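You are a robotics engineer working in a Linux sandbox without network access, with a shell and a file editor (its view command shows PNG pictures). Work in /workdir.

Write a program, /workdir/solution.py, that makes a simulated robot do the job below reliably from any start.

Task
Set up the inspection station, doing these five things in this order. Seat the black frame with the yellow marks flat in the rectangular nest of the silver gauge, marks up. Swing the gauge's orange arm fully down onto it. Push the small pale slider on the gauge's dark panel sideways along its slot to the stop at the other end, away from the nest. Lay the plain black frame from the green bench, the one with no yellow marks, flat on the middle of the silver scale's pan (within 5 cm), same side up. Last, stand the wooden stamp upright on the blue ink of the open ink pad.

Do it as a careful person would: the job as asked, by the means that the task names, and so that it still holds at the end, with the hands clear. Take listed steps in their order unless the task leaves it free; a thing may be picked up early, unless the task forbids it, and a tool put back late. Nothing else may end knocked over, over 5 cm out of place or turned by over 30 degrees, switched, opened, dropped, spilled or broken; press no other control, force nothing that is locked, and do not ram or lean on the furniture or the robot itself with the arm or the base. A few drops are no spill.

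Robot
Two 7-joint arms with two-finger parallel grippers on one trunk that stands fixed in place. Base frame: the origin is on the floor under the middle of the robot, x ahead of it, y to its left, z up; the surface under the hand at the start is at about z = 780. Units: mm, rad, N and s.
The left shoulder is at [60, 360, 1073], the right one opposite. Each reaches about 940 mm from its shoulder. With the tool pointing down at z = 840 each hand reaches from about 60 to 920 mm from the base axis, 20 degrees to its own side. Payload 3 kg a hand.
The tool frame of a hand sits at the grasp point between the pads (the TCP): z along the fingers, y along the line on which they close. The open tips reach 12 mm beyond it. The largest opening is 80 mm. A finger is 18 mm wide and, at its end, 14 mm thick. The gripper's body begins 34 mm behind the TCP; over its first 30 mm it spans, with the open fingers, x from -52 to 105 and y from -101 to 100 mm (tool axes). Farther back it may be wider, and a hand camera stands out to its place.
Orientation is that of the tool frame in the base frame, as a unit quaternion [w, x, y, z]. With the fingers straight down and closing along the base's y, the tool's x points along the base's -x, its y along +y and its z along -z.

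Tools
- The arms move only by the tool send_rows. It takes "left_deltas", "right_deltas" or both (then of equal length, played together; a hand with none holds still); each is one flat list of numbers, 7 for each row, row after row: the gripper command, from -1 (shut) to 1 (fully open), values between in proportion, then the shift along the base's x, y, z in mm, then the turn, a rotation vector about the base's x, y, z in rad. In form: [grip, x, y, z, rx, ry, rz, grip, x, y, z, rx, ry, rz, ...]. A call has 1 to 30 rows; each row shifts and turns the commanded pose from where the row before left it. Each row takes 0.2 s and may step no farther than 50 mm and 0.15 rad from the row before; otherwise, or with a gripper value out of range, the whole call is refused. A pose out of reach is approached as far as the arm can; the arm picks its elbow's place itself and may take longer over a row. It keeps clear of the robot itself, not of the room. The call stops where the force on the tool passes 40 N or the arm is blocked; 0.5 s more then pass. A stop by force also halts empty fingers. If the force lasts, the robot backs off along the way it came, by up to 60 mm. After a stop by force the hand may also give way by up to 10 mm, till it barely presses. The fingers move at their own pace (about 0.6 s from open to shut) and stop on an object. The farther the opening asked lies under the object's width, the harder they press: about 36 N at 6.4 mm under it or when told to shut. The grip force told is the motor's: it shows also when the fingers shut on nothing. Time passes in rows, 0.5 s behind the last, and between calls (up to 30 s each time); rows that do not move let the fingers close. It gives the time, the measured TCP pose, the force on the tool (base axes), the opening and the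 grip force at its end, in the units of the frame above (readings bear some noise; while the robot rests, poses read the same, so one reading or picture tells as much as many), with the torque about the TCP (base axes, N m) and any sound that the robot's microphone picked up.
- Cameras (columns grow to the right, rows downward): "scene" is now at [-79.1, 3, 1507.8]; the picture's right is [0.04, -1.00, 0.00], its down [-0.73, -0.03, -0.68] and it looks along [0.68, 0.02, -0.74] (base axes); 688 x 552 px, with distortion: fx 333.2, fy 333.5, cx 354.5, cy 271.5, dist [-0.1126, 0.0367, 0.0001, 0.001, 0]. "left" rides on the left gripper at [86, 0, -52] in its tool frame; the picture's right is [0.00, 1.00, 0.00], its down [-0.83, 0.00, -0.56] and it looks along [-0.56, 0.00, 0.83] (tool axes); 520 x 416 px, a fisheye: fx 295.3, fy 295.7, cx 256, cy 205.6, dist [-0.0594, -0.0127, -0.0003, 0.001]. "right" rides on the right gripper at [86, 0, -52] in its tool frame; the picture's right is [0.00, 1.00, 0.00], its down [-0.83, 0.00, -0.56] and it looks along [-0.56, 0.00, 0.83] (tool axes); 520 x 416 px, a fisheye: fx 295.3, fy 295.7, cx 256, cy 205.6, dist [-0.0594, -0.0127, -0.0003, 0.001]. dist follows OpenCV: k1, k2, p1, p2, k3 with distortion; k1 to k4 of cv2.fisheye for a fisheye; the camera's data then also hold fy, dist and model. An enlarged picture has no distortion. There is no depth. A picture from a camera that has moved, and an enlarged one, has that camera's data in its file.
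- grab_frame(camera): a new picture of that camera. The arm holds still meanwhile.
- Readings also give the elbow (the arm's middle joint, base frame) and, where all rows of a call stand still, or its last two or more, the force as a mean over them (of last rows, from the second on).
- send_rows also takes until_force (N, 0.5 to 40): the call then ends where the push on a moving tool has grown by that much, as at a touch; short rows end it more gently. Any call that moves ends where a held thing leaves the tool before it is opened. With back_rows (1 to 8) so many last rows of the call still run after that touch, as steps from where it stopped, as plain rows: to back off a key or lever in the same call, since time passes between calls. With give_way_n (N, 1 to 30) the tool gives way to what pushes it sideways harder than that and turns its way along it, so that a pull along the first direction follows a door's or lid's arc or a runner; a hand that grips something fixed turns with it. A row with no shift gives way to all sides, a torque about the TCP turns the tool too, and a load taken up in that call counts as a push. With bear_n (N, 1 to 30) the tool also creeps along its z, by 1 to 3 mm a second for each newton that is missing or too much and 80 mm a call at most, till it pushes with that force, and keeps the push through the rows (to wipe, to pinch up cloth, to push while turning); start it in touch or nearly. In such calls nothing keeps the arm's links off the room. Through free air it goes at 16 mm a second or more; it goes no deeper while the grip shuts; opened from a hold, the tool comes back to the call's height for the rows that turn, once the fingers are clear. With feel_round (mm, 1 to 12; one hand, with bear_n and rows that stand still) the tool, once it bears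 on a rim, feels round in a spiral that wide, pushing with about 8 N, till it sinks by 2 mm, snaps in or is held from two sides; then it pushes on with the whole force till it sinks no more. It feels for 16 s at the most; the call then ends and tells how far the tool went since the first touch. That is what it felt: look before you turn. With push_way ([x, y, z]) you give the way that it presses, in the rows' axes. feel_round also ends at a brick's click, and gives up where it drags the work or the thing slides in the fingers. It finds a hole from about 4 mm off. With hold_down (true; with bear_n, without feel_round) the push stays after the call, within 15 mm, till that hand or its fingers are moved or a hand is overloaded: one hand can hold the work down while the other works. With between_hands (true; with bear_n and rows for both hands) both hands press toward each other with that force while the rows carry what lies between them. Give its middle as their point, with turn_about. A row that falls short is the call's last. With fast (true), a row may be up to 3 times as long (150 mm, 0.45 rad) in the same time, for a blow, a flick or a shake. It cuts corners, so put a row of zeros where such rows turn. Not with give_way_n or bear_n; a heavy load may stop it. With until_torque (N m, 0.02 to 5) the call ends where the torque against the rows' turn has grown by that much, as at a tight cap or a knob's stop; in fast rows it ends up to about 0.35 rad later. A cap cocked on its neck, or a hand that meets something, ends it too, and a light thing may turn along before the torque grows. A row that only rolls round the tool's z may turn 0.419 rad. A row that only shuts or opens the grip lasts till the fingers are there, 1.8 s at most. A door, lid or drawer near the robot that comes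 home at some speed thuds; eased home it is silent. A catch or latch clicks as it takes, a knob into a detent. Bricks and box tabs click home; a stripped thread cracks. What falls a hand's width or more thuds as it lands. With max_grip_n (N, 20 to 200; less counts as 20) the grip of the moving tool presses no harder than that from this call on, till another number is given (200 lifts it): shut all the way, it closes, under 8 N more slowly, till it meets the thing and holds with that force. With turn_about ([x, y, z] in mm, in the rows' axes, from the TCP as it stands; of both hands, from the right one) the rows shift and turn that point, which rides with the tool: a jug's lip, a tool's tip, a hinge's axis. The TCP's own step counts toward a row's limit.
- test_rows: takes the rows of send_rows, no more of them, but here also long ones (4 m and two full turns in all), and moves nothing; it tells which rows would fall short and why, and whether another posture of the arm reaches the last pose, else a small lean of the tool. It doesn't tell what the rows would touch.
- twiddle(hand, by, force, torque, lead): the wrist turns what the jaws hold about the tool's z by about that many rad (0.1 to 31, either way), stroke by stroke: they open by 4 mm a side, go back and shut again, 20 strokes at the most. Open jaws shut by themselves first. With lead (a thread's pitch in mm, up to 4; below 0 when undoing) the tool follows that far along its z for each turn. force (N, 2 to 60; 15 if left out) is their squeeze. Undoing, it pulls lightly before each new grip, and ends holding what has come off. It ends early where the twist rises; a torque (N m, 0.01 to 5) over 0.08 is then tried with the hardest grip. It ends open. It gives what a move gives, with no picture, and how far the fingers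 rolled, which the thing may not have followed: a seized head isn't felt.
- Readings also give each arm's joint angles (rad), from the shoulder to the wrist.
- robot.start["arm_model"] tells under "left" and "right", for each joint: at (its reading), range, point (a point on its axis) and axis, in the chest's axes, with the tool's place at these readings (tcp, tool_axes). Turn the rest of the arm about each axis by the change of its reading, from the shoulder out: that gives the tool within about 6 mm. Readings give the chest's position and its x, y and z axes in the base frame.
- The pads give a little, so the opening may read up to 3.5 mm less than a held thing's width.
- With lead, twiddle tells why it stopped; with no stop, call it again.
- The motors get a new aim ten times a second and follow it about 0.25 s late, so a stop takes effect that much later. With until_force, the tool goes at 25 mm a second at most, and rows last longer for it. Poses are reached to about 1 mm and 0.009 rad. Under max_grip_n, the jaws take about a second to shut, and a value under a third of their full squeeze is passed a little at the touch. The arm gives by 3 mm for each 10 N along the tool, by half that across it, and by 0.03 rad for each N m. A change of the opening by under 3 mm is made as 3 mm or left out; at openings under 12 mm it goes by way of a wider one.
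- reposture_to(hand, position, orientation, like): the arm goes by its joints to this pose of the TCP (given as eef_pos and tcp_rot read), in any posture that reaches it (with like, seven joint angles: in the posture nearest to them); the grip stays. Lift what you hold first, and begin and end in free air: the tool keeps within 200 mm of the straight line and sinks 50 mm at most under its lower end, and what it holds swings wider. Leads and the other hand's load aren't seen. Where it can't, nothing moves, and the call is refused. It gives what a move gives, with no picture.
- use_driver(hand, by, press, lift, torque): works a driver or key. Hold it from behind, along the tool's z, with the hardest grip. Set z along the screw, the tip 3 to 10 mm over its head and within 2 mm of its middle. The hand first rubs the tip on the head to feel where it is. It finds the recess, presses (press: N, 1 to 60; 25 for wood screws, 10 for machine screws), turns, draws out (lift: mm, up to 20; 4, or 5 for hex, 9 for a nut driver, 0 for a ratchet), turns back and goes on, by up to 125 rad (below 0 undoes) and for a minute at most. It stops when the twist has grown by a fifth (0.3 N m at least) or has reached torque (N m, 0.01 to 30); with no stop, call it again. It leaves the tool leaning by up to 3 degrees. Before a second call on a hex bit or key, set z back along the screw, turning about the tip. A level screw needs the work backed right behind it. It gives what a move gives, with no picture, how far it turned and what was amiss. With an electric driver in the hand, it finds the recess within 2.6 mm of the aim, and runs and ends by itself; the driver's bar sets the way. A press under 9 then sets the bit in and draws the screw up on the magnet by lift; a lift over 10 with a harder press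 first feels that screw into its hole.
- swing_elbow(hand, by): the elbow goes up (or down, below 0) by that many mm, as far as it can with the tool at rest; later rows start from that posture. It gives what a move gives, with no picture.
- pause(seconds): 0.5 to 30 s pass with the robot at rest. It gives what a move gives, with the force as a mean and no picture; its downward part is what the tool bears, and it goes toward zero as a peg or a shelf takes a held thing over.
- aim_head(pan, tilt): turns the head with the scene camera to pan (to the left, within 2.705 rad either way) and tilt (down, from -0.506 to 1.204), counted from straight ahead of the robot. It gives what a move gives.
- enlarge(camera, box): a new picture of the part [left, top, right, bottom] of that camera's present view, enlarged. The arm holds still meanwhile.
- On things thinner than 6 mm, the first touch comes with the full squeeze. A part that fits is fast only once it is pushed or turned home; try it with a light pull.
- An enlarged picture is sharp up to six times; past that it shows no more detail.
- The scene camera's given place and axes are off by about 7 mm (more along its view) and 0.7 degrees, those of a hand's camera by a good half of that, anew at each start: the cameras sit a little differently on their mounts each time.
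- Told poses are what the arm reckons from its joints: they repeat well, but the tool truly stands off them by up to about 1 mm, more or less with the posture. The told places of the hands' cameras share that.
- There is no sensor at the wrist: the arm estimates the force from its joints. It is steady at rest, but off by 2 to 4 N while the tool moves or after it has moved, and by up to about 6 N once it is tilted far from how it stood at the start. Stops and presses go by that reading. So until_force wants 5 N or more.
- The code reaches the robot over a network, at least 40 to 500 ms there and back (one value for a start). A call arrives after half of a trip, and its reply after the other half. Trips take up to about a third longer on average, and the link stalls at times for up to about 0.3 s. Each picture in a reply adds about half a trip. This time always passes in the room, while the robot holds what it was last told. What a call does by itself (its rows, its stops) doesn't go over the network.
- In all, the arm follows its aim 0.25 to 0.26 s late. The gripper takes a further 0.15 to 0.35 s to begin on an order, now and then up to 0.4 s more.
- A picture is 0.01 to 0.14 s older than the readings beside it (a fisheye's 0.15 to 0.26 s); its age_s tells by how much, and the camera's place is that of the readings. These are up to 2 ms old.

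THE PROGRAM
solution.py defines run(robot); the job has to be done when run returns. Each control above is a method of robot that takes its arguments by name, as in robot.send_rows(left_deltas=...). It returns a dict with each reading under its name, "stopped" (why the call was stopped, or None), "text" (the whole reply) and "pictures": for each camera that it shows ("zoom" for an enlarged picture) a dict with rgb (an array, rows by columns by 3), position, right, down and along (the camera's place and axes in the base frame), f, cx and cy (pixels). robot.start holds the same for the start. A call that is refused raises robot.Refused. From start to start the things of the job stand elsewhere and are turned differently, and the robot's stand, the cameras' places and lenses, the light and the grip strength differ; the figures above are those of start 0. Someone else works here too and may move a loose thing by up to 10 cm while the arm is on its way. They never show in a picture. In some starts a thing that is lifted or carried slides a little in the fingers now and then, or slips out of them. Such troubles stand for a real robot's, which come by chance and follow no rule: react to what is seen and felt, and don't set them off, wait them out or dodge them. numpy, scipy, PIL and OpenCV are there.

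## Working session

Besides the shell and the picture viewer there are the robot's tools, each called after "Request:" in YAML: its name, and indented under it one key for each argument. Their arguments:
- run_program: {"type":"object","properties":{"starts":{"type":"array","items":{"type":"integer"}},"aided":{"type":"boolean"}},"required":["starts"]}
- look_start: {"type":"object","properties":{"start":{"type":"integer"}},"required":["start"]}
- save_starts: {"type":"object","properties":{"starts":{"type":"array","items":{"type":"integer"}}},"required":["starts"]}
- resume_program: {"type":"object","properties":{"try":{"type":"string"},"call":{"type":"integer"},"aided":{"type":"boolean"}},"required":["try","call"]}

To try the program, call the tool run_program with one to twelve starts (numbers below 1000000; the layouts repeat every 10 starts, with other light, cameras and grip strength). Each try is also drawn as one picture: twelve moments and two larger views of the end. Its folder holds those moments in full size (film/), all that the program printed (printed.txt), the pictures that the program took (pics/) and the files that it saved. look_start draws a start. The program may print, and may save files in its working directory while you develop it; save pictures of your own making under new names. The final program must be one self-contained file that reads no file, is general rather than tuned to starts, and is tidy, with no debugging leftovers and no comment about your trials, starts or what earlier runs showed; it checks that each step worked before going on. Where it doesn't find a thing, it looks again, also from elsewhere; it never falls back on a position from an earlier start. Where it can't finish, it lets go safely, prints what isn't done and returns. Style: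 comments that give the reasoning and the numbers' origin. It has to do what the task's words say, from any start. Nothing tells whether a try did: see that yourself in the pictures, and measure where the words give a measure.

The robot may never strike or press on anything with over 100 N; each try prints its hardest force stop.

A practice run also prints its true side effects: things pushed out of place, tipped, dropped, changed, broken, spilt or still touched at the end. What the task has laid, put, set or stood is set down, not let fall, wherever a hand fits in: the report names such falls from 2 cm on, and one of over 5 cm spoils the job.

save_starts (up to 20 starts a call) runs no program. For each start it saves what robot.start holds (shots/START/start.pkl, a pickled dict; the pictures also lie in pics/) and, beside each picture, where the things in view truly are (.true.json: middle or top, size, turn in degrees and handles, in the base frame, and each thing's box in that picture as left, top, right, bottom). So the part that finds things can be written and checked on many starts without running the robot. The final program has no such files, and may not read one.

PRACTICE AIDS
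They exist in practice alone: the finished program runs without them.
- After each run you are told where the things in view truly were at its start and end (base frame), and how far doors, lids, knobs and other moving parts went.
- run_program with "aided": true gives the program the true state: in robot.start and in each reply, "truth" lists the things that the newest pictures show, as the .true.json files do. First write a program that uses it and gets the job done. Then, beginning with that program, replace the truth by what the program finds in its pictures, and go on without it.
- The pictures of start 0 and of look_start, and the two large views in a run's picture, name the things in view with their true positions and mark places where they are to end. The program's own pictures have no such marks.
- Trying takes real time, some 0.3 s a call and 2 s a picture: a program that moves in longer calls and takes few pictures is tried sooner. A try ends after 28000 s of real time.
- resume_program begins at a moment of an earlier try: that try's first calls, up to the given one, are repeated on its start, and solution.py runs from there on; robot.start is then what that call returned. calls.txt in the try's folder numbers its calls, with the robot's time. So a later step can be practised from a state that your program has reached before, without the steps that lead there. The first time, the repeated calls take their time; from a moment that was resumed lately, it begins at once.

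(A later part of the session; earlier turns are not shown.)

Request:
run_program:
  starts: [2310,4571,7832,11093,24354,37615,50876,64137,77398,90659,103921,417186]
  aided: false

```text
start 2310: the program ran to its end; ended at 358 s after 141 calls; force stops 0; side effects: none; picture: runs/022_start2310/film.png
truly, at the start (base frame, mm): yellow-marked master frame middle [565.0, 70.0, 798.0], turned 162.0 degrees; gauge nest top [785.0, 92.0, 792.0], turned -90.0 degrees; gauge arm middle [922.0, 85.0, 935.0], turned to 85.0 degrees (shut 0.0, open 108.0); gauge switch middle [760.0, -62.0, 833.0], slid to 0.0 (shut 0.0, open 18.0); plastic frame middle [332.0, -229.0, 798.0], turned -39.0 degrees; kitchen scale pan top [838.0, -270.0, 798.0], turned -90.0 degrees; rubber stamp middle [260.0, -40.0, 819.0], turned 94.0 degrees; ink pad top [253.0, 65.0, 794.0], turned 7.0 degrees; plastic offcut middle [587.0, 251.0, 787.0], turned -69.0 degrees; plastic offcut middle [569.0, 223.0, 787.0], turned -83.0 degrees; offcut tin middle [550.0, 235.0, 797.0], turned -87.0 degrees; plastic offcut middle [551.0, 251.0, 787.0], turned -85.0 degrees; plastic offcut middle [533.0, 223.0, 787.0], turned -85.0 degrees; plastic offcut middle [515.0, 251.0, 787.0], turned -102.0 degrees; sprue nippers middle [563.0, 351.0, 785.0], turned 6.0 degrees; black nipper handle middle [556.0, 393.0, 785.0], turned to 20.0 degrees (shut 0.0, open 20.0)
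truly, at the end (base frame, mm): yellow-marked master frame middle [786.0, 92.0, 810.0], turned -90.0 degrees; gauge nest top [785.0, 92.0, 792.0], turned -90.0 degrees; gauge arm middle [837.0, 85.0, 851.0], turned to -0.2 degrees (shut 0.0, open 108.0); gauge switch middle [760.0, -80.0, 833.0], slid to 18.0 (shut 0.0, open 18.0); plastic frame middle [839.0, -270.0, 816.0], turned -90.0 degrees; kitchen scale pan top [838.0, -270.0, 798.0], turned -90.0 degrees; rubber stamp middle [254.0, 66.0, 833.0], turned -173.0 degrees; ink pad top [253.0, 65.0, 794.0], turned 7.0 degrees; count key middle [487.0, -509.0, 824.0], slid to -0.0 (shut 0.0, open 5.0); hand brush middle [520.0, -810.0, 919.0], turned -87.0 degrees; black nipper handle middle [556.0, 393.0, 785.0], turned to 20.0 degrees (shut 0.0, open 20.0)
truly, parts that move: gauge arm turns from 0 (shut) to 108 (open) degrees: 85 at the start, -0.2 to 85.1 on the way, -0.2 at the end; gauge switch slides from 0 (shut) to 18 (open) mm: 0 at the start, 0 to 18 on the way, 18 at the end; black nipper handle turns from 0 (shut) to 20 (open) degrees: 20 at the start, 20 to 20 on the way, 20 at the end; count key slides from 0 (shut) to 5 (open) mm: -0 at the start, -0 to -0 on the way, -0 at the end; zero key slides from 0 (shut) to 5 (open) mm: -0 at the start, -0 to -0 on the way, -0 at the end; kitchen scale tare button slides from 0 (shut) to 2 (open) mm: -0 at the start, -0 to -0 on the way, -0 at the end; small spray bottle trigger turns from 0 (shut) to 20 (open) degrees: -0 at the start, -0 to -0 on the way, -0 at the end; top drawer slides from 0 (shut) to 380 (open) mm: 0 at the start, 0 to 0 on the way, 0 at the end
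The inspection station is set up.

start 4571: the program ran to its end; ended at 508 s after 190 calls; force stops 0; side effects: none; picture: runs/022_start4571/film.png
truly, at the start (base frame, mm): yellow-marked master frame middle [581.0, -131.0, 798.0], turned -179.0 degrees; gauge nest top [785.0, -108.0, 792.0], turned -90.0 degrees; gauge arm middle [922.0, -115.0, 935.0], turned to 85.0 degrees (shut 0.0, open 108.0); gauge switch middle [760.0, -262.0, 833.0], slid to 0.0 (shut 0.0, open 18.0); plastic frame middle [315.0, -483.0, 798.0], turned -15.0 degrees; kitchen scale pan top [838.0, -470.0, 798.0], turned -90.0 degrees; rubber stamp middle [449.0, -333.0, 819.0], turned 95.0 degrees; ink pad top [382.0, 0.0, 794.0], turned 8.0 degrees; offcut tin middle [550.0, 35.0, 797.0], turned -87.0 degrees; ink pad middle [377.0, 36.0, 788.0], turned 8.0 degrees; sprue nippers middle [563.0, 152.0, 785.0], turned 6.0 degrees; black nipper handle middle [556.0, 193.0, 785.0], turned to 20.0 degrees (shut 0.0, open 20.0); blue wiping cloth middle [565.0, -520.0, 783.0], its own corners [[501.0, -463.0, 781.0], [500.0, -469.0, 783.0], [503.0, -469.0, 784.0], [506.0, -464.0, 786.0]], 27% lying open
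truly, at the end (base frame, mm): yellow-marked master frame middle [786.0, -107.0, 810.0], turned -89.0 degrees; gauge nest top [785.0, -108.0, 792.0], turned -90.0 degrees; gauge arm middle [837.0, -115.0, 851.0], turned to -0.2 degrees (shut 0.0, open 108.0); gauge switch middle [760.0, -280.0, 833.0], slid to 18.0 (shut 0.0, open 18.0); plastic frame middle [837.0, -470.0, 816.0], turned -90.0 degrees; kitchen scale pan top [838.0, -470.0, 798.0], turned -90.0 degrees; rubber stamp middle [382.0, -1.0, 833.0], turned -172.0 degrees; ink pad top [382.0, 0.0, 794.0], turned 8.0 degrees; stretch film roll middle [580.0, 760.0, 905.0], turned -90.0 degrees; count key middle [487.0, -709.0, 824.0], slid to -0.0 (shut 0.0, open 5.0); blue wiping cloth middle [565.0, -520.0, 783.0], its own corners [[501.0, -463.0, 781.0], [500.0, -469.0, 783.0], [503.0, -469.0, 784.0], [506.0, -464.0, 786.0]], 27% lying open; zero key middle [487.0, -734.0, 824.0], slid to -0.0 (shut 0.0, open 5.0); plastic offcut middle [500.0, -369.0, 783.0], turned -87.0 degrees
truly, parts that move: gauge arm turns from 0 (shut) to 108 (open) degrees: 85 at the start, -0.2 to 85 on the way, -0.2 at the end; gauge switch slides from 0 (shut) to 18 (open) mm: 0 at the start, 0 to 18 on the way, 18 at the end; black nipper handle turns from 0 (shut) to 20 (open) degrees: 20 at the start, 20 to 20 on the way, 20 at the end; count key slides from 0 (shut) to 5 (open) mm: -0 at the start, -0 to -0 on the way, -0 at the end; zero key slides from 0 (shut) to 5 (open) mm: -0 at the start, -0 to -0 on the way, -0 at the end; kitchen scale tare button slides from 0 (shut) to 2 (open) mm: -0 at the start, -0 to -0 on the way, -0 at the end; small spray bottle trigger turns from 0 (shut) to 20 (open) degrees: -0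 at the start, -0 to -0 on the way, -0 at the end; top drawer slides from 0 (shut) to 380 (open) mm: 0 at the start, 0 to 0 on the way, 0 at the end
Trouble: the right hand lost its hold.
The inspection station is set up.

start 7832: the program ran to its end; ended at 500 s after 192 calls; force stops 0; side effects: none; picture: runs/022_start7832/film.png
truly, at the start (base frame, mm): yellow-marked master frame middle [513.0, 37.0, 798.0], turned 168.0 degrees; gauge nest top [785.0, 92.0, 792.0], turned -90.0 degrees; gauge arm middle [922.0, 85.0, 935.0], turned to 85.0 degrees (shut 0.0, open 108.0); gauge switch middle [760.0, -62.0, 833.0], slid to 0.0 (shut 0.0, open 18.0); plastic frame middle [294.0, -235.0, 798.0], turned -120.0 degrees; kitchen scale pan top [838.0, -270.0, 798.0], turned -90.0 degrees; rubber stamp middle [310.0, 12.0, 819.0], turned -149.0 degrees; ink pad top [323.0, 369.0, 794.0], turned 165.0 degrees; plastic offcut middle [587.0, 251.0, 787.0], turned -69.0 degrees; plastic offcut middle [569.0, 223.0, 787.0], turned -83.0 degrees; offcut tin middle [550.0, 235.0, 797.0], turned -87.0 degrees; plastic offcut middle [551.0, 251.0, 787.0], turned -85.0 degrees; plastic offcut middle [533.0, 223.0, 787.0], turned -85.0 degrees; plastic offcut middle [515.0, 251.0, 787.0], turned -102.0 degrees; sprue nippers middle [563.0, 351.0, 785.0], turned 6.0 degrees; blue wiping cloth middle [565.0, -320.0, 783.0], its own corners [[501.0, -263.0, 781.0], [500.0, -269.0, 783.0], [503.0, -269.0, 784.0], [506.0, -264.0, 786.0]], 27% lying open
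truly, at the end (base frame, mm): yellow-marked master frame middle [786.0, 91.0, 810.0], turned -90.0 degrees; gauge nest top [785.0, 92.0, 792.0], turned -90.0 degrees; gauge arm middle [837.0, 85.0, 851.0], turned to -0.2 degrees (shut 0.0, open 108.0); gauge switch middle [760.0, -80.0, 833.0], slid to 18.0 (shut 0.0, open 18.0); plastic frame middle [838.0, -272.0, 816.0], turned -90.0 degrees; kitchen scale pan top [838.0, -270.0, 798.0], turned -90.0 degrees; rubber stamp middle [323.0, 370.0, 833.0], turned -15.0 degrees; ink pad top [323.0, 369.0, 794.0], turned 165.0 degrees; count key middle [487.0, -509.0, 824.0], slid to -0.0 (shut 0.0, open 5.0); zero key middle [487.0, -534.0, 824.0], slid to -0.0 (shut 0.0, open 5.0); hand brush middle [520.0, -810.0, 919.0], turned -87.0 degrees; black nipper handle middle [556.0, 393.0, 785.0], turned to 20.0 degrees (shut 0.0, open 20.0)
truly, parts that move: gauge arm turns from 0 (shut) to 108 (open) degrees: 85 at the start, -0.2 to 85 on the way, -0.2 at the end; gauge switch slides from 0 (shut) to 18 (open) mm: 0 at the start, 0 to 18 on the way, 18 at the end; black nipper handle turns from 0 (shut) to 20 (open) degrees: 20 at the start, 20 to 20 on the way, 20 at the end; kitchen scale tare button slides from 0 (shut) to 2 (open) mm: -0 at the start, -0 to -0 on the way, -0 at the end; count key slides from 0 (shut) to 5 (open) mm: -0 at the start, -0 to -0 on the way, -0 at the end; zero key slides from 0 (shut) to 5 (open) mm: -0 at the start, -0 to -0 on the way, -0 at the end; small spray bottle trigger turns from 0 (shut) to 20 (open) degrees: -0 at the start, -0 to -0 on the way, -0 at the end; top drawer slides from 0 (shut) to 380 (open) mm: 0 at the start, 0 to 0 on the way, 0 at the end
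Trouble: the left hand lost its hold.
The inspection station is set up.

start 11093: the program ran to its end; ended at 314 s after 130 calls; force stops 0; side effects: none; picture: runs/022_start11093/film.png
truly, at the start (base frame, mm): yellow-marked master frame middle [456.0, -184.0, 798.0], turned 9.0 degrees; gauge nest top [785.0, -108.0, 792.0], turned -90.0 degrees; gauge arm middle [922.0, -115.0, 935.0], turned to 85.0 degrees (shut 0.0, open 108.0); gauge switch middle [760.0, -262.0, 833.0], slid to 0.0 (shut 0.0, open 18.0); plastic frame middle [376.0, -503.0, 798.0], turned -5.0 degrees; kitchen scale pan top [838.0, -470.0, 798.0], turned -90.0 degrees; rubber stamp middle [282.0, -218.0, 819.0], turned 44.0 degrees; ink pad top [293.0, 87.0, 794.0], turned -62.0 degrees; plastic offcut middle [587.0, 51.0, 787.0], turned -69.0 degrees; offcut tin middle [550.0, 35.0, 797.0], turned -87.0 degrees; plastic offcut middle [551.0, 51.0, 787.0], turned -85.0 degrees; plastic offcut middle [569.0, 23.0, 787.0], turned -83.0 degrees; sprue nippers middle [563.0, 152.0, 785.0], turned 6.0 degrees; plastic offcut middle [533.0, 23.0, 787.0], turned -85.0 degrees; plastic offcut middle [515.0, 51.0, 787.0], turned -102.0 degrees; black nipper handle middle [556.0, 193.0, 785.0], turned to 20.0 degrees (shut 0.0, open 20.0)
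truly, at the end (base frame, mm): yellow-marked master frame middle [786.0, -107.0, 810.0], turned -90.0 degrees; gauge nest top [785.0, -108.0, 792.0], turned -90.0 degrees; gauge arm middle [837.0, -115.0, 851.0], turned to -0.2 degrees (shut 0.0, open 108.0); gauge switch middle [760.0, -280.0, 833.0], slid to 18.0 (shut 0.0, open 18.0); plastic frame middle [838.0, -469.0, 816.0], turned -90.0 degrees; kitchen scale pan top [838.0, -470.0, 798.0], turned -90.0 degrees; rubber stamp middle [292.0, 87.0, 833.0], turned 118.0 degrees; ink pad top [293.0, 87.0, 794.0], turned -62.0 degrees; stretch film roll middle [580.0, 760.0, 905.0], turned -90.0 degrees; count key middle [487.0, -709.0, 824.0], slid to -0.0 (shut 0.0, open 5.0); blue wiping cloth middle [565.0, -520.0, 783.0], its own corners [[501.0, -463.0, 781.0], [500.0, -469.0, 783.0], [503.0, -469.0, 784.0], [506.0, -464.0, 786.0]], 27% lying open; zero key middle [487.0, -734.0, 824.0], slid to -0.0 (shut 0.0, open 5.0)
truly, parts that move: gauge arm turns from 0 (shut) to 108 (open) degrees: 85 at the start, -0.2 to 85.1 on the way, -0.2 at the end; gauge switch slides from 0 (shut) to 18 (open) mm: 0 at the start, 0 to 18 on the way, 18 at the end; black nipper handle turns from 0 (shut) to 20 (open) degrees: 20 at the start, 20 to 20 on the way, 20 at the end; count key slides from 0 (shut) to 5 (open) mm: -0 at the start, -0 to -0 on the way, -0 at the end; zero key slides from 0 (shut) to 5 (open) mm: -0 at the start, -0 to -0 on the way, -0 at the end; kitchen scale tare button slides from 0 (shut) to 2 (open) mm: -0 at the start, -0 to -0 on the way, -0 at the end; top drawer slides from 0 (shut) to 380 (open) mm: 0 at the start, 0 to 0 on the way, 0 at the end; middle drawer slides from 0 (shut)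 to 380 (open) mm: 0 at the start, 0 to 0 on the way, 0 at the end
The inspection station is set up.

start 24354: the program ran to its end; ended at 407 s after 171 calls; force stops 0; side effects: none; picture: runs/022_start24354/film.png
truly, at the start (base frame, mm): yellow-marked master frame middle [521.0, -144.0, 798.0], turned -167.0 degrees; gauge nest top [785.0, -108.0, 792.0], turned -90.0 degrees; gauge arm middle [922.0, -115.0, 935.0], turned to 85.0 degrees (shut 0.0, open 108.0); gauge switch middle [760.0, -262.0, 833.0], slid to 0.0 (shut 0.0, open 18.0); plastic frame middle [337.0, -371.0, 798.0], turned -150.0 degrees; kitchen scale pan top [838.0, -470.0, 798.0], turned -90.0 degrees; rubber stamp middle [285.0, 3.0, 819.0], turned 122.0 degrees; ink pad top [257.0, 236.0, 794.0], turned 171.0 degrees; plastic offcut middle [549.0, -345.0, 783.0], turned -23.0 degrees; plastic offcut middle [500.0, -369.0, 783.0], turned -87.0 degrees; plastic offcut middle [510.0, -309.0, 783.0], turned -63.0 degrees; plastic offcut middle [515.0, 51.0, 787.0], turned -102.0 degrees; ink pad middle [251.0, 200.0, 788.0], turned 171.0 degrees; blue wiping cloth middle [565.0, -520.0, 783.0], its own corners [[501.0, -463.0, 781.0], [500.0, -469.0, 783.0], [503.0, -469.0, 784.0], [506.0, -464.0, 786.0]], 27% lying open; plastic offcut middle [533.0, 23.0, 787.0], turned -85.0 degrees; offcut tin middle [550.0, 35.0, 797.0], turned -87.0 degrees
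truly, at the end (base frame, mm): yellow-marked master frame middle [784.0, -107.0, 810.0], turned -90.0 degrees; gauge nest top [785.0, -108.0, 792.0], turned -90.0 degrees; gauge arm middle [837.0, -115.0, 851.0], turned to -0.2 degrees (shut 0.0, open 108.0); gauge switch middle [760.0, -280.0, 833.0], slid to 18.0 (shut 0.0, open 18.0); plastic frame middle [838.0, -471.0, 816.0], turned -90.0 degrees; kitchen scale pan top [838.0, -470.0, 798.0], turned -90.0 degrees; rubber stamp middle [256.0, 235.0, 833.0], turned 171.0 degrees; ink pad top [257.0, 236.0, 794.0], turned 171.0 degrees; stretch film roll middle [580.0, 760.0, 905.0], turned -90.0 degrees; count key middle [487.0, -709.0, 824.0], slid to -0.0 (shut 0.0, open 5.0); blue wiping cloth middle [565.0, -520.0, 783.0], its own corners [[501.0, -463.0, 781.0], [500.0, -469.0, 783.0], [503.0, -469.0, 784.0], [506.0, -464.0, 786.0]], 27% lying open
truly, parts that move: gauge arm turns from 0 (shut) to 108 (open) degrees: 85 at the start, -0.2 to 85 on the way, -0.2 at the end; gauge switch slides from 0 (shut) to 18 (open) mm: 0 at the start, 0 to 18 on the way, 18 at the end; kitchen scale tare button slides from 0 (shut) to 2 (open) mm: -0 at the start, -0 to -0 on the way, -0 at the end; count key slides from 0 (shut) to 5 (open) mm: -0 at the start, -0 to -0 on the way, -0 at the end; zero key slides from 0 (shut) to 5 (open) mm: -0 at the start, -0 to -0 on the way, -0 at the end; black nipper handle turns from 0 (shut) to 20 (open) degrees: 20 at the start, 20 to 20 on the way, 20 at the end; small spray bottle trigger turns from 0 (shut) to 20 (open) degrees: -0 at the start, -0 to -0 on the way, -0 at the end; top drawer slides from 0 (shut) to 380 (open) mm: 0 at the start, 0 to 0 on the way, 0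 at the end
Trouble: the marked frame may have moved.
Trouble: the left hand lost its hold.
The inspection station is set up.

start 37615: the program ran to its end; ended at 488 s after 189 calls; force stops 0; side effects: none; picture: runs/022_start37615/film.png
truly, at the start (base frame, mm): yellow-marked master frame middle [567.0, 24.0, 798.0], turned 13.0 degrees; gauge nest top [785.0, 92.0, 792.0], turned -90.0 degrees; gauge arm middle [922.0, 85.0, 935.0], turned to 85.0 degrees (shut 0.0, open 108.0); gauge switch middle [760.0, -62.0, 833.0], slid to 0.0 (shut 0.0, open 18.0); plastic frame middle [301.0, -321.0, 798.0], turned 19.0 degrees; kitchen scale pan top [838.0, -270.0, 798.0], turned -90.0 degrees; rubber stamp middle [398.0, -124.0, 819.0], turned 87.0 degrees; ink pad top [350.0, 387.0, 794.0], turned 87.0 degrees; offcut tin middle [550.0, 235.0, 797.0], turned -87.0 degrees; kitchen scale tare button middle [707.0, -345.0, 799.0], slid to -0.0 (shut 0.0, open 2.0); plastic offcut middle [569.0, 223.0, 787.0], turned -83.0 degrees; plastic offcut middle [587.0, 251.0, 787.0], turned -69.0 degrees; plastic offcut middle [551.0, 251.0, 787.0], turned -85.0 degrees; plastic offcut middle [533.0, 223.0, 787.0], turned -85.0 degrees; plastic offcut middle [515.0, 251.0, 787.0], turned -102.0 degrees; blue wiping cloth middle [565.0, -320.0, 783.0], its own corners [[501.0, -263.0, 781.0], [500.0, -269.0, 783.0], [503.0, -269.0, 784.0], [506.0, -264.0, 786.0]], 27% lying open
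truly, at the end (base frame, mm): yellow-marked master frame middle [785.0, 90.0, 810.0], turned -90.0 degrees; gauge nest top [785.0, 92.0, 792.0], turned -90.0 degrees; gauge arm middle [837.0, 85.0, 851.0], turned to -0.2 degrees (shut 0.0, open 108.0); gauge switch middle [760.0, -80.0, 833.0], slid to 18.0 (shut 0.0, open 18.0); plastic frame middle [838.0, -270.0, 816.0], turned -90.0 degrees; kitchen scale pan top [838.0, -270.0, 798.0], turned -90.0 degrees; rubber stamp middle [349.0, 387.0, 833.0], turned -93.0 degrees; ink pad top [350.0, 387.0, 794.0], turned 87.0 degrees; count key middle [487.0, -509.0, 824.0], slid to -0.0 (shut 0.0, open 5.0); hand brush middle [520.0, -810.0, 919.0], turned -87.0 degrees; black nipper handle middle [556.0, 393.0, 785.0], turned to 20.0 degrees (shut 0.0, open 20.0)
truly, parts that move: gauge arm turns from 0 (shut) to 108 (open) degrees: 85 at the start, -0.2 to 85 on the way, -0.2 at the end; gauge switch slides from 0 (shut) to 18 (open) mm: 0 at the start, 0 to 18 on the way, 18 at the end; kitchen scale tare button slides from 0 (shut) to 2 (open) mm: -0 at the start, -0 to -0 on the way, -0 at the end; small spray bottle trigger turns from 0 (shut) to 20 (open) degrees: -0 at the start, -0 to -0 on the way, -0 at the end; count key slides from 0 (shut) to 5 (open) mm: -0 at the start, -0 to -0 on the way, -0 at the end; zero key slides from 0 (shut) to 5 (open) mm: -0 at the start, -0 to -0 on the way, -0 at the end; black nipper handle turns from 0 (shut) to 20 (open) degrees: 20 at the start, 20 to 20 on the way, 20 at the end; top drawer slides from 0 (shut) to 380 (open) mm: 0 at the start, 0 to 0 on the way, 0 at the end
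Trouble: the left hand lost its hold.
The inspection station is set up.

start 50876: the program ran to its end; ended at 415 s after 151 calls; force stops 0; side effects: none; picture: runs/022_start50876/film.png
truly, at the start (base frame, mm): yellow-marked master frame middle [436.0, 61.0, 798.0], turned 91.0 degrees; gauge nest top [785.0, 92.0, 792.0], turned -90.0 degrees; gauge arm middle [922.0, 85.0, 935.0], turned to 85.0 degrees (shut 0.0, open 108.0); gauge switch middle [760.0, -62.0, 833.0], slid to 0.0 (shut 0.0, open 18.0); plastic frame middle [295.0, -274.0, 798.0], turned 55.0 degrees; kitchen scale pan top [838.0, -270.0, 798.0], turned -90.0 degrees; rubber stamp middle [345.0, 211.0, 819.0], turned -118.0 degrees; ink pad top [374.0, 393.0, 794.0], turned 98.0 degrees; offcut tin middle [550.0, 235.0, 797.0], turned -87.0 degrees; sprue nippers middle [563.0, 351.0, 785.0], turned 6.0 degrees; black nipper handle middle [556.0, 393.0, 785.0], turned to 20.0 degrees (shut 0.0, open 20.0); plastic offcut middle [500.0, -169.0, 783.0], turned -87.0 degrees; ink pad middle [338.0, 388.0, 788.0], turned 98.0 degrees; plastic offcut middle [549.0, -145.0, 783.0], turned -23.0 degrees
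truly, at the end (base frame, mm): yellow-marked master frame middle [785.0, 92.0, 810.0], turned -90.0 degrees; gauge nest top [785.0, 92.0, 792.0], turned -90.0 degrees; gauge arm middle [837.0, 85.0, 851.0], turned to -0.2 degrees (shut 0.0, open 108.0); gauge switch middle [760.0, -80.0, 833.0], slid to 18.0 (shut 0.0, open 18.0); plastic frame middle [839.0, -270.0, 816.0], turned -90.0 degrees; kitchen scale pan top [838.0, -270.0, 798.0], turned -90.0 degrees; rubber stamp middle [373.0, 392.0, 833.0], turned -82.0 degrees; ink pad top [374.0, 393.0, 794.0], turned 98.0 degrees; count key middle [487.0, -509.0, 824.0], slid to -0.0 (shut 0.0, open 5.0); hand brush middle [520.0, -810.0, 919.0], turned -87.0 degrees; black nipper handle middle [556.0, 393.0, 785.0], turned to 20.0 degrees (shut 0.0, open 20.0); ink pad middle [338.0, 388.0, 788.0], turned 98.0 degrees
truly, parts that move: gauge arm turns from 0 (shut) to 108 (open) degrees: 85 at the start, -0.2 to 85 on the way, -0.2 at the end; gauge switch slides from 0 (shut) to 18 (open) mm: 0 at the start, 0 to 18 on the way, 18 at the end; black nipper handle turns from 0 (shut) to 20 (open) degrees: 20 at the start, 20 to 20 on the way, 20 at the end; count key slides from 0 (shut) to 5 (open) mm: -0 at the start, -0 to -0 on the way, -0 at the end; zero key slides from 0 (shut) to 5 (open) mm: -0 at the start, -0 to -0 on the way, -0 at the end; kitchen scale tare button slides from 0 (shut) to 2 (open) mm: -0 at the start, -0 to -0 on the way, -0 at the end; small spray bottle trigger turns from 0 (shut) to 20 (open) degrees: -0 at the start, -0 to -0 on the way, -0 at the end; top drawer slides from 0 (shut) to 380 (open) mm: 0 at the start, 0 to 0 on the way, 0 at the end
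Trouble: the plain frame may have moved.
The inspection station is set up.

start 64137: the program ran to its end; ended at 420 s after 173 calls; force stops 0; side effects: none; picture: runs/022_start64137/film.png
truly, at the start (base frame, mm): yellow-marked master frame middle [415.0, -296.0, 798.0], turned -92.0 degrees; gauge nest top [785.0, -158.0, 792.0], turned -90.0 degrees; gauge arm middle [922.0, -165.0, 935.0], turned to 85.0 degrees (shut 0.0, open 108.0); gauge switch middle [760.0, -312.0, 833.0], slid to 0.0 (shut 0.0, open 18.0); plastic frame middle [395.0, -535.0, 798.0], turned -179.0 degrees; kitchen scale pan top [838.0, -520.0, 798.0], turned -90.0 degrees; rubber stamp middle [270.0, -202.0, 819.0], turned 49.0 degrees; ink pad top [387.0, -76.0, 794.0], turned -13.0 degrees; blue wiping cloth middle [565.0, -570.0, 783.0], its own corners [[501.0, -513.0, 781.0], [500.0, -519.0, 783.0], [503.0, -519.0, 784.0], [506.0, -514.0, 786.0]], 27% lying open; plastic offcut middle [510.0, -359.0, 783.0], turned -63.0 degrees; offcut tin middle [550.0, -15.0, 797.0], turned -87.0 degrees; count key middle [487.0, -759.0, 824.0], slid to -0.0 (shut 0.0, open 5.0); kitchen scale tare button middle [707.0, -594.0, 799.0], slid to -0.0 (shut 0.0, open 2.0)
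truly, at the end (base frame, mm): yellow-marked master frame middle [785.0, -158.0, 810.0], turned -90.0 degrees; gauge nest top [785.0, -158.0, 792.0], turned -90.0 degrees; gauge arm middle [837.0, -165.0, 851.0], turned to -0.2 degrees (shut 0.0, open 108.0); gauge switch middle [760.0, -330.0, 833.0], slid to 18.0 (shut 0.0, open 18.0); plastic frame middle [839.0, -520.0, 816.0], turned -90.0 degrees; kitchen scale pan top [838.0, -520.0, 798.0], turned -90.0 degrees; rubber stamp middle [386.0, -76.0, 833.0], turned -12.0 degrees; ink pad top [387.0, -76.0, 794.0], turned -13.0 degrees; stretch film roll middle [580.0, 710.0, 905.0], turned -90.0 degrees; plastic offcut middle [500.0, -419.0, 783.0], turned -87.0 degrees; blue wiping cloth middle [565.0, -570.0, 783.0], its own corners [[501.0, -513.0, 781.0], [500.0, -519.0, 783.0], [503.0, -519.0, 784.0], [506.0, -514.0, 786.0]], 27% lying open; plastic offcut middle [549.0, -395.0, 783.0], turned -23.0 degrees; emergency stop knob middle [748.0, 575.0, 860.0], slid to 0.0 (shut 0.0, open 7.0); plastic offcut middle [510.0, -359.0, 783.0], turned -63.0 degrees
truly, parts that move: gauge arm turns from 0 (shut) to 108 (open) degrees: 85 at the start, -0.2 to 85 on the way, -0.2 at the end; gauge switch slides from 0 (shut) to 18 (open) mm: 0 at the start, 0 to 18 on the way, 18 at the end; count key slides from 0 (shut) to 5 (open) mm: -0 at the start, -0 to -0 on the way, -0 at the end; kitchen scale tare button slides from 0 (shut) to 2 (open) mm: -0 at the start, -0 to -0 on the way, -0 at the end; emergency stop knob slides from 0 (shut) to 7 (open) mm: 0 at the start, 0 to 0 on the way, 0 at the end; top drawer slides from 0 (shut) to 380 (open) mm: 0 at the start, 0 to 0 on the way, 0 at the end; black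 nipper handle turns from 0 (shut) to 20 (open) degrees: 20 at the start, 20 to 20 on the way, 20 at the end; small spray bottle trigger turns from 0 (shut) to 20 (open) degrees: -0 at the start, -0 to -0 on the way, -0 at the end
Trouble: the marked frame may have moved.
The inspection station is set up.

start 77398: the program ran to its end; ended at 390 s after 151 calls; force stops 0; side effects: none; picture: runs/022_start77398/film.png
truly, at the start (base frame, mm): yellow-marked master frame middle [540.0, 257.0, 798.0], turned -90.0 degrees; gauge nest top [785.0, 292.0, 792.0], turned -90.0 degrees; gauge arm middle [922.0, 285.0, 935.0], turned to 85.0 degrees (shut 0.0, open 108.0); gauge switch middle [760.0, 138.0, 833.0], slid to 0.0 (shut 0.0, open 18.0); plastic frame middle [301.0, -85.0, 798.0], turned 28.0 degrees; kitchen scale pan top [838.0, -70.0, 798.0], turned -90.0 degrees; rubber stamp middle [395.0, 290.0, 819.0], turned -52.0 degrees; ink pad top [290.0, 511.0, 794.0], turned 13.0 degrees; plastic offcut middle [515.0, 451.0, 787.0], turned -102.0 degrees; offcut tin middle [550.0, 435.0, 797.0], turned -87.0 degrees; plastic offcut middle [549.0, 55.0, 783.0], turned -23.0 degrees; plastic offcut middle [589.0, 81.0, 783.0], turned -39.0 degrees; kitchen scale tare button middle [707.0, -144.0, 799.0], slid to -0.0 (shut 0.0, open 2.0); plastic offcut middle [551.0, 451.0, 787.0], turned -85.0 degrees; blue wiping cloth middle [565.0, -120.0, 783.0], its own corners [[501.0, -63.0, 781.0], [500.0, -69.0, 783.0], [503.0, -69.0, 784.0], [506.0, -64.0, 786.0]], 27% lying open; plastic offcut middle [500.0, 31.0, 783.0], turned -87.0 degrees
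truly, at the end (base frame, mm): yellow-marked master frame middle [786.0, 293.0, 810.0], turned -90.0 degrees; gauge nest top [785.0, 292.0, 792.0], turned -90.0 degrees; gauge arm middle [837.0, 285.0, 851.0], turned to -0.2 degrees (shut 0.0, open 108.0); gauge switch middle [760.0, 120.0, 833.0], slid to 18.0 (shut 0.0, open 18.0); plastic frame middle [837.0, -70.0, 816.0], turned -91.0 degrees; kitchen scale pan top [838.0, -70.0, 798.0], turned -90.0 degrees; rubber stamp middle [290.0, 511.0, 833.0], turned 13.0 degrees; ink pad top [290.0, 511.0, 794.0], turned 13.0 degrees; hand brush middle [520.0, -610.0, 919.0], turned -87.0 degrees; zero key middle [487.0, -334.0, 824.0], slid to -0.0 (shut 0.0, open 5.0); plastic offcut middle [515.0, 451.0, 787.0], turned -102.0 degrees; offcut tin middle [550.0, 435.0, 797.0], turned -87.0 degrees; sprue nippers middle [563.0, 552.0, 785.0], turned 6.0 degrees; plastic offcut middle [551.0, 451.0, 787.0], turned -85.0 degrees; plastic offcut middle [533.0, 423.0, 787.0], turned -85.0 degrees; count key middle [487.0, -309.0, 824.0], slid to -0.0 (shut 0.0, open 5.0)
truly, parts that move: gauge arm turns from 0 (shut) to 108 (open) degrees: 85 at the start, -0.2 to 85.2 on the way, -0.2 at the end; gauge switch slides from 0 (shut) to 18 (open) mm: 0 at the start, 0 to 18 on the way, 18 at the end; kitchen scale tare button slides from 0 (shut) to 2 (open) mm: -0 at the start, -0 to -0 on the way, -0 at the end; zero key slides from 0 (shut) to 5 (open) mm: -0 at the start, -0 to -0 on the way, -0 at the end; count key slides from 0 (shut) to 5 (open) mm: -0 at the start, -0 to -0 on the way, -0 at the end; black nipper handle turns from 0 (shut) to 20 (open) degrees: 20 at the start, 20 to 20 on the way, 20 at the end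; top drawer slides from 0 (shut) to 380 (open) mm: 0 at the start, 0 to 0 on the way, 0 at the end; small spray bottle trigger turns from 0 (shut) to 20 (open) degrees: -0 at the start, -0 to -0 on the way, -0 at the end
Trouble: the plain frame may have moved.
The inspection station is set up.

start 90659: the program ran to its end; ended at 418 s after 157 calls; force stops 0; side effects: none; picture: runs/022_start90659/film.png
truly, at the start (base frame, mm): yellow-marked master frame middle [553.0, -166.0, 798.0], turned 1.0 degrees; gauge nest top [785.0, -108.0, 792.0], turned -90.0 degrees; gauge arm middle [922.0, -115.0, 935.0], turned to 85.0 degrees (shut 0.0, open 108.0); gauge switch middle [760.0, -262.0, 833.0], slid to 0.0 (shut 0.0, open 18.0); plastic frame middle [344.0, -303.0, 798.0], turned 176.0 degrees; kitchen scale pan top [838.0, -470.0, 798.0], turned -90.0 degrees; rubber stamp middle [296.0, -116.0, 819.0], turned 92.0 degrees; ink pad top [260.0, 238.0, 794.0], turned -122.0 degrees; sprue nippers middle [563.0, 151.0, 785.0], turned 6.0 degrees; black nipper handle middle [556.0, 193.0, 785.0], turned to 20.0 degrees (shut 0.0, open 20.0); plastic offcut middle [587.0, 51.0, 787.0], turned -69.0 degrees; plastic offcut middle [551.0, 51.0, 787.0], turned -85.0 degrees; offcut tin middle [550.0, 35.0, 797.0], turned -87.0 degrees; plastic offcut middle [569.0, 23.0, 787.0], turned -83.0 degrees; plastic offcut middle [515.0, 51.0, 787.0], turned -102.0 degrees; plastic offcut middle [533.0, 23.0, 787.0], turned -85.0 degrees
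truly, at the end (base frame, mm): yellow-marked master frame middle [786.0, -108.0, 810.0], turned -90.0 degrees; gauge nest top [785.0, -108.0, 792.0], turned -90.0 degrees; gauge arm middle [837.0, -115.0, 851.0], turned to -0.2 degrees (shut 0.0, open 108.0); gauge switch middle [760.0, -280.0, 833.0], slid to 18.0 (shut 0.0, open 18.0); plastic frame middle [838.0, -470.0, 816.0], turned -90.0 degrees; kitchen scale pan top [838.0, -470.0, 798.0], turned -90.0 degrees; rubber stamp middle [259.0, 239.0, 833.0], turned 60.0 degrees; ink pad top [260.0, 238.0, 794.0], turned -122.0 degrees; stretch film roll middle [580.0, 760.0, 905.0], turned -90.0 degrees; count key middle [487.0, -709.0, 824.0], slid to -0.0 (shut 0.0, open 5.0); blue wiping cloth middle [565.0, -520.0, 783.0], its own corners [[501.0, -463.0, 781.0], [500.0, -469.0, 783.0], [503.0, -469.0, 784.0], [506.0, -464.0, 786.0]], 27% lying open
truly, parts that move: gauge arm turns from 0 (shut) to 108 (open) degrees: 85 at the start, -0.2 to 85.1 on the way, -0.2 at the end; gauge switch slides from 0 (shut) to 18 (open) mm: 0 at the start, 0 to 18 on the way, 18 at the end; black nipper handle turns from 0 (shut) to 20 (open) degrees: 20 at the start, 20 to 20 on the way, 20 at the end; count key slides from 0 (shut) to 5 (open) mm: -0 at the start, -0 to -0 on the way, -0 at the end; zero key slides from 0 (shut) to 5 (open) mm: -0 at the start, -0 to -0 on the way, -0 at the end; top drawer slides from 0 (shut) to 380 (open) mm: 0 at the start, 0 to 0 on the way, 0 at the end; kitchen scale tare button slides from 0 (shut) to 2 (open) mm: -0 at the start, -0 to -0 on the way, -0 at the end; small spray bottle trigger turns from 0 (shut) to 20 (open) degrees: -0 at the start, -0 to -0 on the way, -0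 at the end
Trouble: the marked frame may have moved.
The inspection station is set up.

start 103921: the program ran to its end; ended at 388 s after 151 calls; force stops 0; side effects: none; picture: runs/022_start103921/film.png
truly, at the start (base frame, mm): yellow-marked master frame middle [581.0, -131.0, 798.0], turned -179.0 degrees; gauge nest top [785.0, -108.0, 792.0], turned -90.0 degrees; gauge arm middle [922.0, -115.0, 935.0], turned to 85.0 degrees (shut 0.0, open 108.0); gauge switch middle [760.0, -262.0, 833.0], slid to 0.0 (shut 0.0, open 18.0); plastic frame middle [315.0, -483.0, 798.0], turned -15.0 degrees; kitchen scale pan top [838.0, -470.0, 798.0], turned -90.0 degrees; rubber stamp middle [449.0, -333.0, 819.0], turned 95.0 degrees; ink pad top [382.0, 0.0, 794.0], turned 8.0 degrees; offcut tin middle [550.0, 35.0, 797.0], turned -87.0 degrees; plastic offcut middle [569.0, 23.0, 787.0], turned -83.0 degrees; plastic offcut middle [551.0, 51.0, 787.0], turned -85.0 degrees; plastic offcut middle [533.0, 23.0, 787.0], turned -85.0 degrees; plastic offcut middle [515.0, 51.0, 787.0], turned -102.0 degrees; plastic offcut middle [500.0, -369.0, 783.0], turned -87.0 degrees; sprue nippers middle [563.0, 152.0, 785.0], turned 6.0 degrees; plastic offcut middle [510.0, -309.0, 783.0], turned -63.0 degrees
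truly, at the end (base frame, mm): yellow-marked master frame middle [786.0, -109.0, 810.0], turned -90.0 degrees; gauge nest top [785.0, -108.0, 792.0], turned -90.0 degrees; gauge arm middle [837.0, -115.0, 851.0], turned to -0.2 degrees (shut 0.0, open 108.0); gauge switch middle [760.0, -280.0, 833.0], slid to 18.0 (shut 0.0, open 18.0); plastic frame middle [840.0, -468.0, 816.0], turned -89.0 degrees; kitchen scale pan top [838.0, -470.0, 798.0], turned -90.0 degrees; rubber stamp middle [383.0, 0.0, 833.0], turned -171.0 degrees; ink pad top [382.0, 0.0, 794.0], turned 8.0 degrees; stretch film roll middle [580.0, 760.0, 905.0], turned -90.0 degrees; count key middle [487.0, -709.0, 824.0], slid to -0.0 (shut 0.0, open 5.0); blue wiping cloth middle [565.0, -520.0, 783.0], its own corners [[501.0, -463.0, 781.0], [500.0, -469.0, 783.0], [503.0, -469.0, 784.0], [506.0, -464.0, 786.0]], 27% lying open; zero key middle [487.0, -734.0, 824.0], slid to -0.0 (shut 0.0, open 5.0)
truly, parts that move: gauge arm turns from 0 (shut) to 108 (open) degrees: 85 at the start, -0.2 to 85 on the way, -0.2 at the end; gauge switch slides from 0 (shut) to 18 (open) mm: 0 at the start, 0 to 18 on the way, 18 at the end; count key slides from 0 (shut) to 5 (open) mm: -0 at the start, -0 to -0 on the way, -0 at the end; zero key slides from 0 (shut) to 5 (open) mm: -0 at the start, -0 to -0 on the way, -0 at the end; kitchen scale tare button slides from 0 (shut) to 2 (open) mm: -0 at the start, -0 to -0 on the way, -0 at the end; black nipper handle turns from 0 (shut) to 20 (open) degrees: 20 at the start, 20 to 20 on the way, 20 at the end; small spray bottle trigger turns from 0 (shut) to 20 (open) degrees: -0 at the start, -0 to -0 on the way, -0 at the end; top drawer slides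 from 0 (shut) to 380 (open) mm: 0 at the start, 0 to 0 on the way, 0 at the end
Trouble: the right hand lost its hold.
The inspection station is set up.

start 417186: the program ran to its end; ended at 376 s after 141 calls; force stops 0; side effects: none; picture: runs/022_start417186/film.png
truly, at the start (base frame, mm): yellow-marked master frame middle [436.0, 61.0, 798.0], turned 91.0 degrees; gauge nest top [785.0, 92.0, 792.0], turned -90.0 degrees; gauge arm middle [922.0, 85.0, 935.0], turned to 85.0 degrees (shut 0.0, open 108.0); gauge switch middle [760.0, -62.0, 833.0], slid to 0.0 (shut 0.0, open 18.0); plastic frame middle [295.0, -274.0, 798.0], turned 55.0 degrees; kitchen scale pan top [838.0, -270.0, 798.0], turned -90.0 degrees; rubber stamp middle [345.0, 211.0, 819.0], turned -118.0 degrees; ink pad top [374.0, 393.0, 794.0], turned 98.0 degrees; plastic offcut middle [500.0, -169.0, 783.0], turned -87.0 degrees; plastic offcut middle [549.0, -145.0, 783.0], turned -23.0 degrees; plastic offcut middle [510.0, -109.0, 783.0], turned -63.0 degrees; blue wiping cloth middle [565.0, -320.0, 783.0], its own corners [[501.0, -263.0, 781.0], [500.0, -269.0, 783.0], [503.0, -269.0, 784.0], [506.0, -264.0, 786.0]], 27% lying open; sprue nippers middle [563.0, 352.0, 785.0], turned 6.0 degrees; offcut tin middle [550.0, 235.0, 797.0], turned -87.0 degrees; black nipper handle middle [556.0, 393.0, 785.0], turned to 20.0 degrees (shut 0.0, open 20.0); plastic offcut middle [515.0, 251.0, 787.0], turned -102.0 degrees
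truly, at the end (base frame, mm): yellow-marked master frame middle [786.0, 92.0, 810.0], turned -90.0 degrees; gauge nest top [785.0, 92.0, 792.0], turned -90.0 degrees; gauge arm middle [837.0, 85.0, 851.0], turned to -0.2 degrees (shut 0.0, open 108.0); gauge switch middle [760.0, -80.0, 833.0], slid to 18.0 (shut 0.0, open 18.0); plastic frame middle [838.0, -269.0, 816.0], turned -90.0 degrees; kitchen scale pan top [838.0, -270.0, 798.0], turned -90.0 degrees; rubber stamp middle [373.0, 393.0, 833.0], turned -81.0 degrees; ink pad top [374.0, 393.0, 794.0], turned 98.0 degrees; count key middle [487.0, -509.0, 824.0], slid to -0.0 (shut 0.0, open 5.0); zero key middle [487.0, -534.0, 824.0], slid to -0.0 (shut 0.0, open 5.0); hand brush middle [520.0, -810.0, 919.0], turned -87.0 degrees; black nipper handle middle [556.0, 393.0, 785.0], turned to 20.0 degrees (shut 0.0, open 20.0); ink pad middle [338.0, 388.0, 788.0], turned 98.0 degrees
truly, parts that move: gauge arm turns from 0 (shut) to 108 (open) degrees: 85 at the start, -0.2 to 85 on the way, -0.2 at the end; gauge switch slides from 0 (shut) to 18 (open) mm: 0 at the start, 0 to 18 on the way, 18 at the end; black nipper handle turns from 0 (shut) to 20 (open) degrees: 20 at the start, 20 to 20 on the way, 20 at the end; count key slides from 0 (shut) to 5 (open) mm: -0 at the start, -0 to -0 on the way, -0 at the end; zero key slides from 0 (shut) to 5 (open) mm: -0 at the start, -0 to -0 on the way, -0 at the end; kitchen scale tare button slides from 0 (shut) to 2 (open) mm: -0 at the start, -0 to -0 on the way, -0 at the end; small spray bottle trigger turns from 0 (shut) to 20 (open) degrees: -0 at the start, -0 to -0 on the way, -0 at the end; top drawer slides from 0 (shut) to 380 (open) mm: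 0 at the start, 0 to 0 on the way, 0 at the end
The inspection station is set up.
```

```bash
cd /workdir; cmp solution.py runs/022_start4571/solution.py && echo "same as tested"; python3 -m py_compile solution.py && echo compiles; grep -n -i "truth\|open(\|pickle\|imwrite\|debug\|trial\|start [0-9]\|run 0" solution.py; grep -n "^import\|^from" solution.py; grep -c "" solution.py; for d in runs/022_*; do echo "$d: $(tr '\n' ' ' < $d/printed.txt)"; done; ls runs/022_start7832/film runs/022_start4571/film
```

```text
same as tested
compiles
8:from collections import Counter, namedtuple
9:from functools import lru_cache
10:from itertools import islice, product
12:import cv2
13:import numpy as np
14:from scipy.spatial.transform import Rotation
1340
runs/022_start103921: Trouble: the right hand lost its hold. The inspection station is set up. 
runs/022_start11093: The inspection station is set up. 
runs/022_start2310: The inspection station is set up. 
runs/022_start24354: Trouble: the marked frame may have moved. Trouble: the left hand lost its hold. The inspection station is set up. 
runs/022_start37615: Trouble: the left hand lost its hold. The inspection station is set up. 
runs/022_start417186: The inspection station is set up. 
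runs/022_start4571: Trouble: the right hand lost its hold. The inspection station is set up. 
runs/022_start50876: Trouble: the plain frame may have moved. The inspection station is set up. 
runs/022_start64137: Trouble: the marked frame may have moved. The inspection station is set up. 
runs/022_start77398: Trouble: the plain frame may have moved. The inspection station is set up. 
runs/022_start7832: Trouble: the left hand lost its hold. The inspection station is set up. 
runs/022_start90659: Trouble: the marked frame may have moved. The inspection station is set up. 
runs/022_start4571/film:
00_0s.png
01_24s.png
02_49s.png
03_86s.png
04_107s.png
05_143s.png
06_181s.png
07_230s.png
08_276s.png
09_350s.png
10_412s.png
11_508s.png

runs/022_start7832/film:
00_0s.png
01_23s.png
02_47s.png
03_77s.png
04_108s.png
05_150s.png
06_183s.png
07_240s.png
08_301s.png
09_379s.png
10_424s.png
11_500s.png
```

View /workdir/runs/022_start7832/film.png

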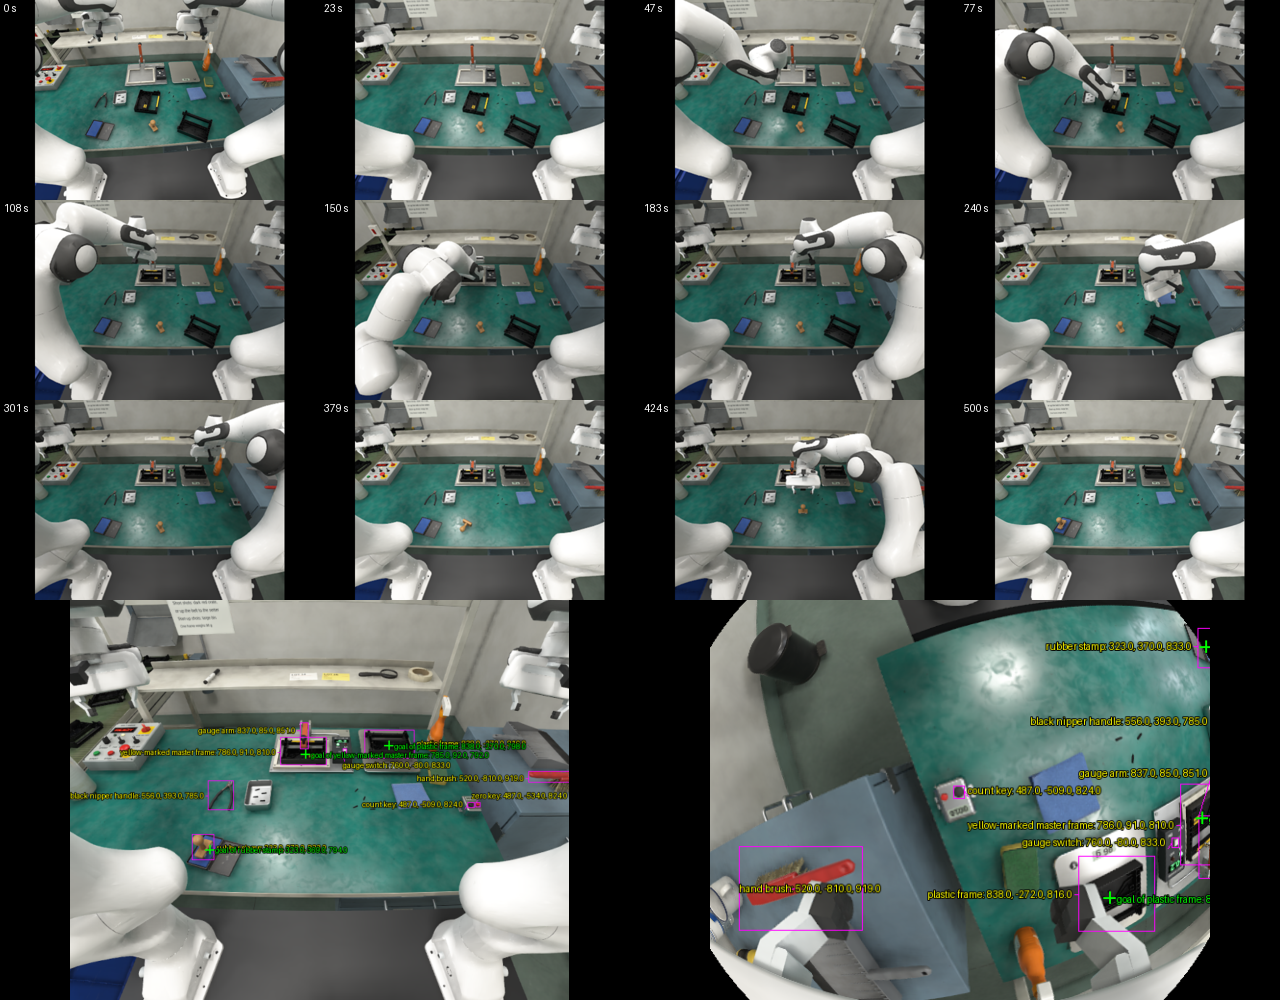

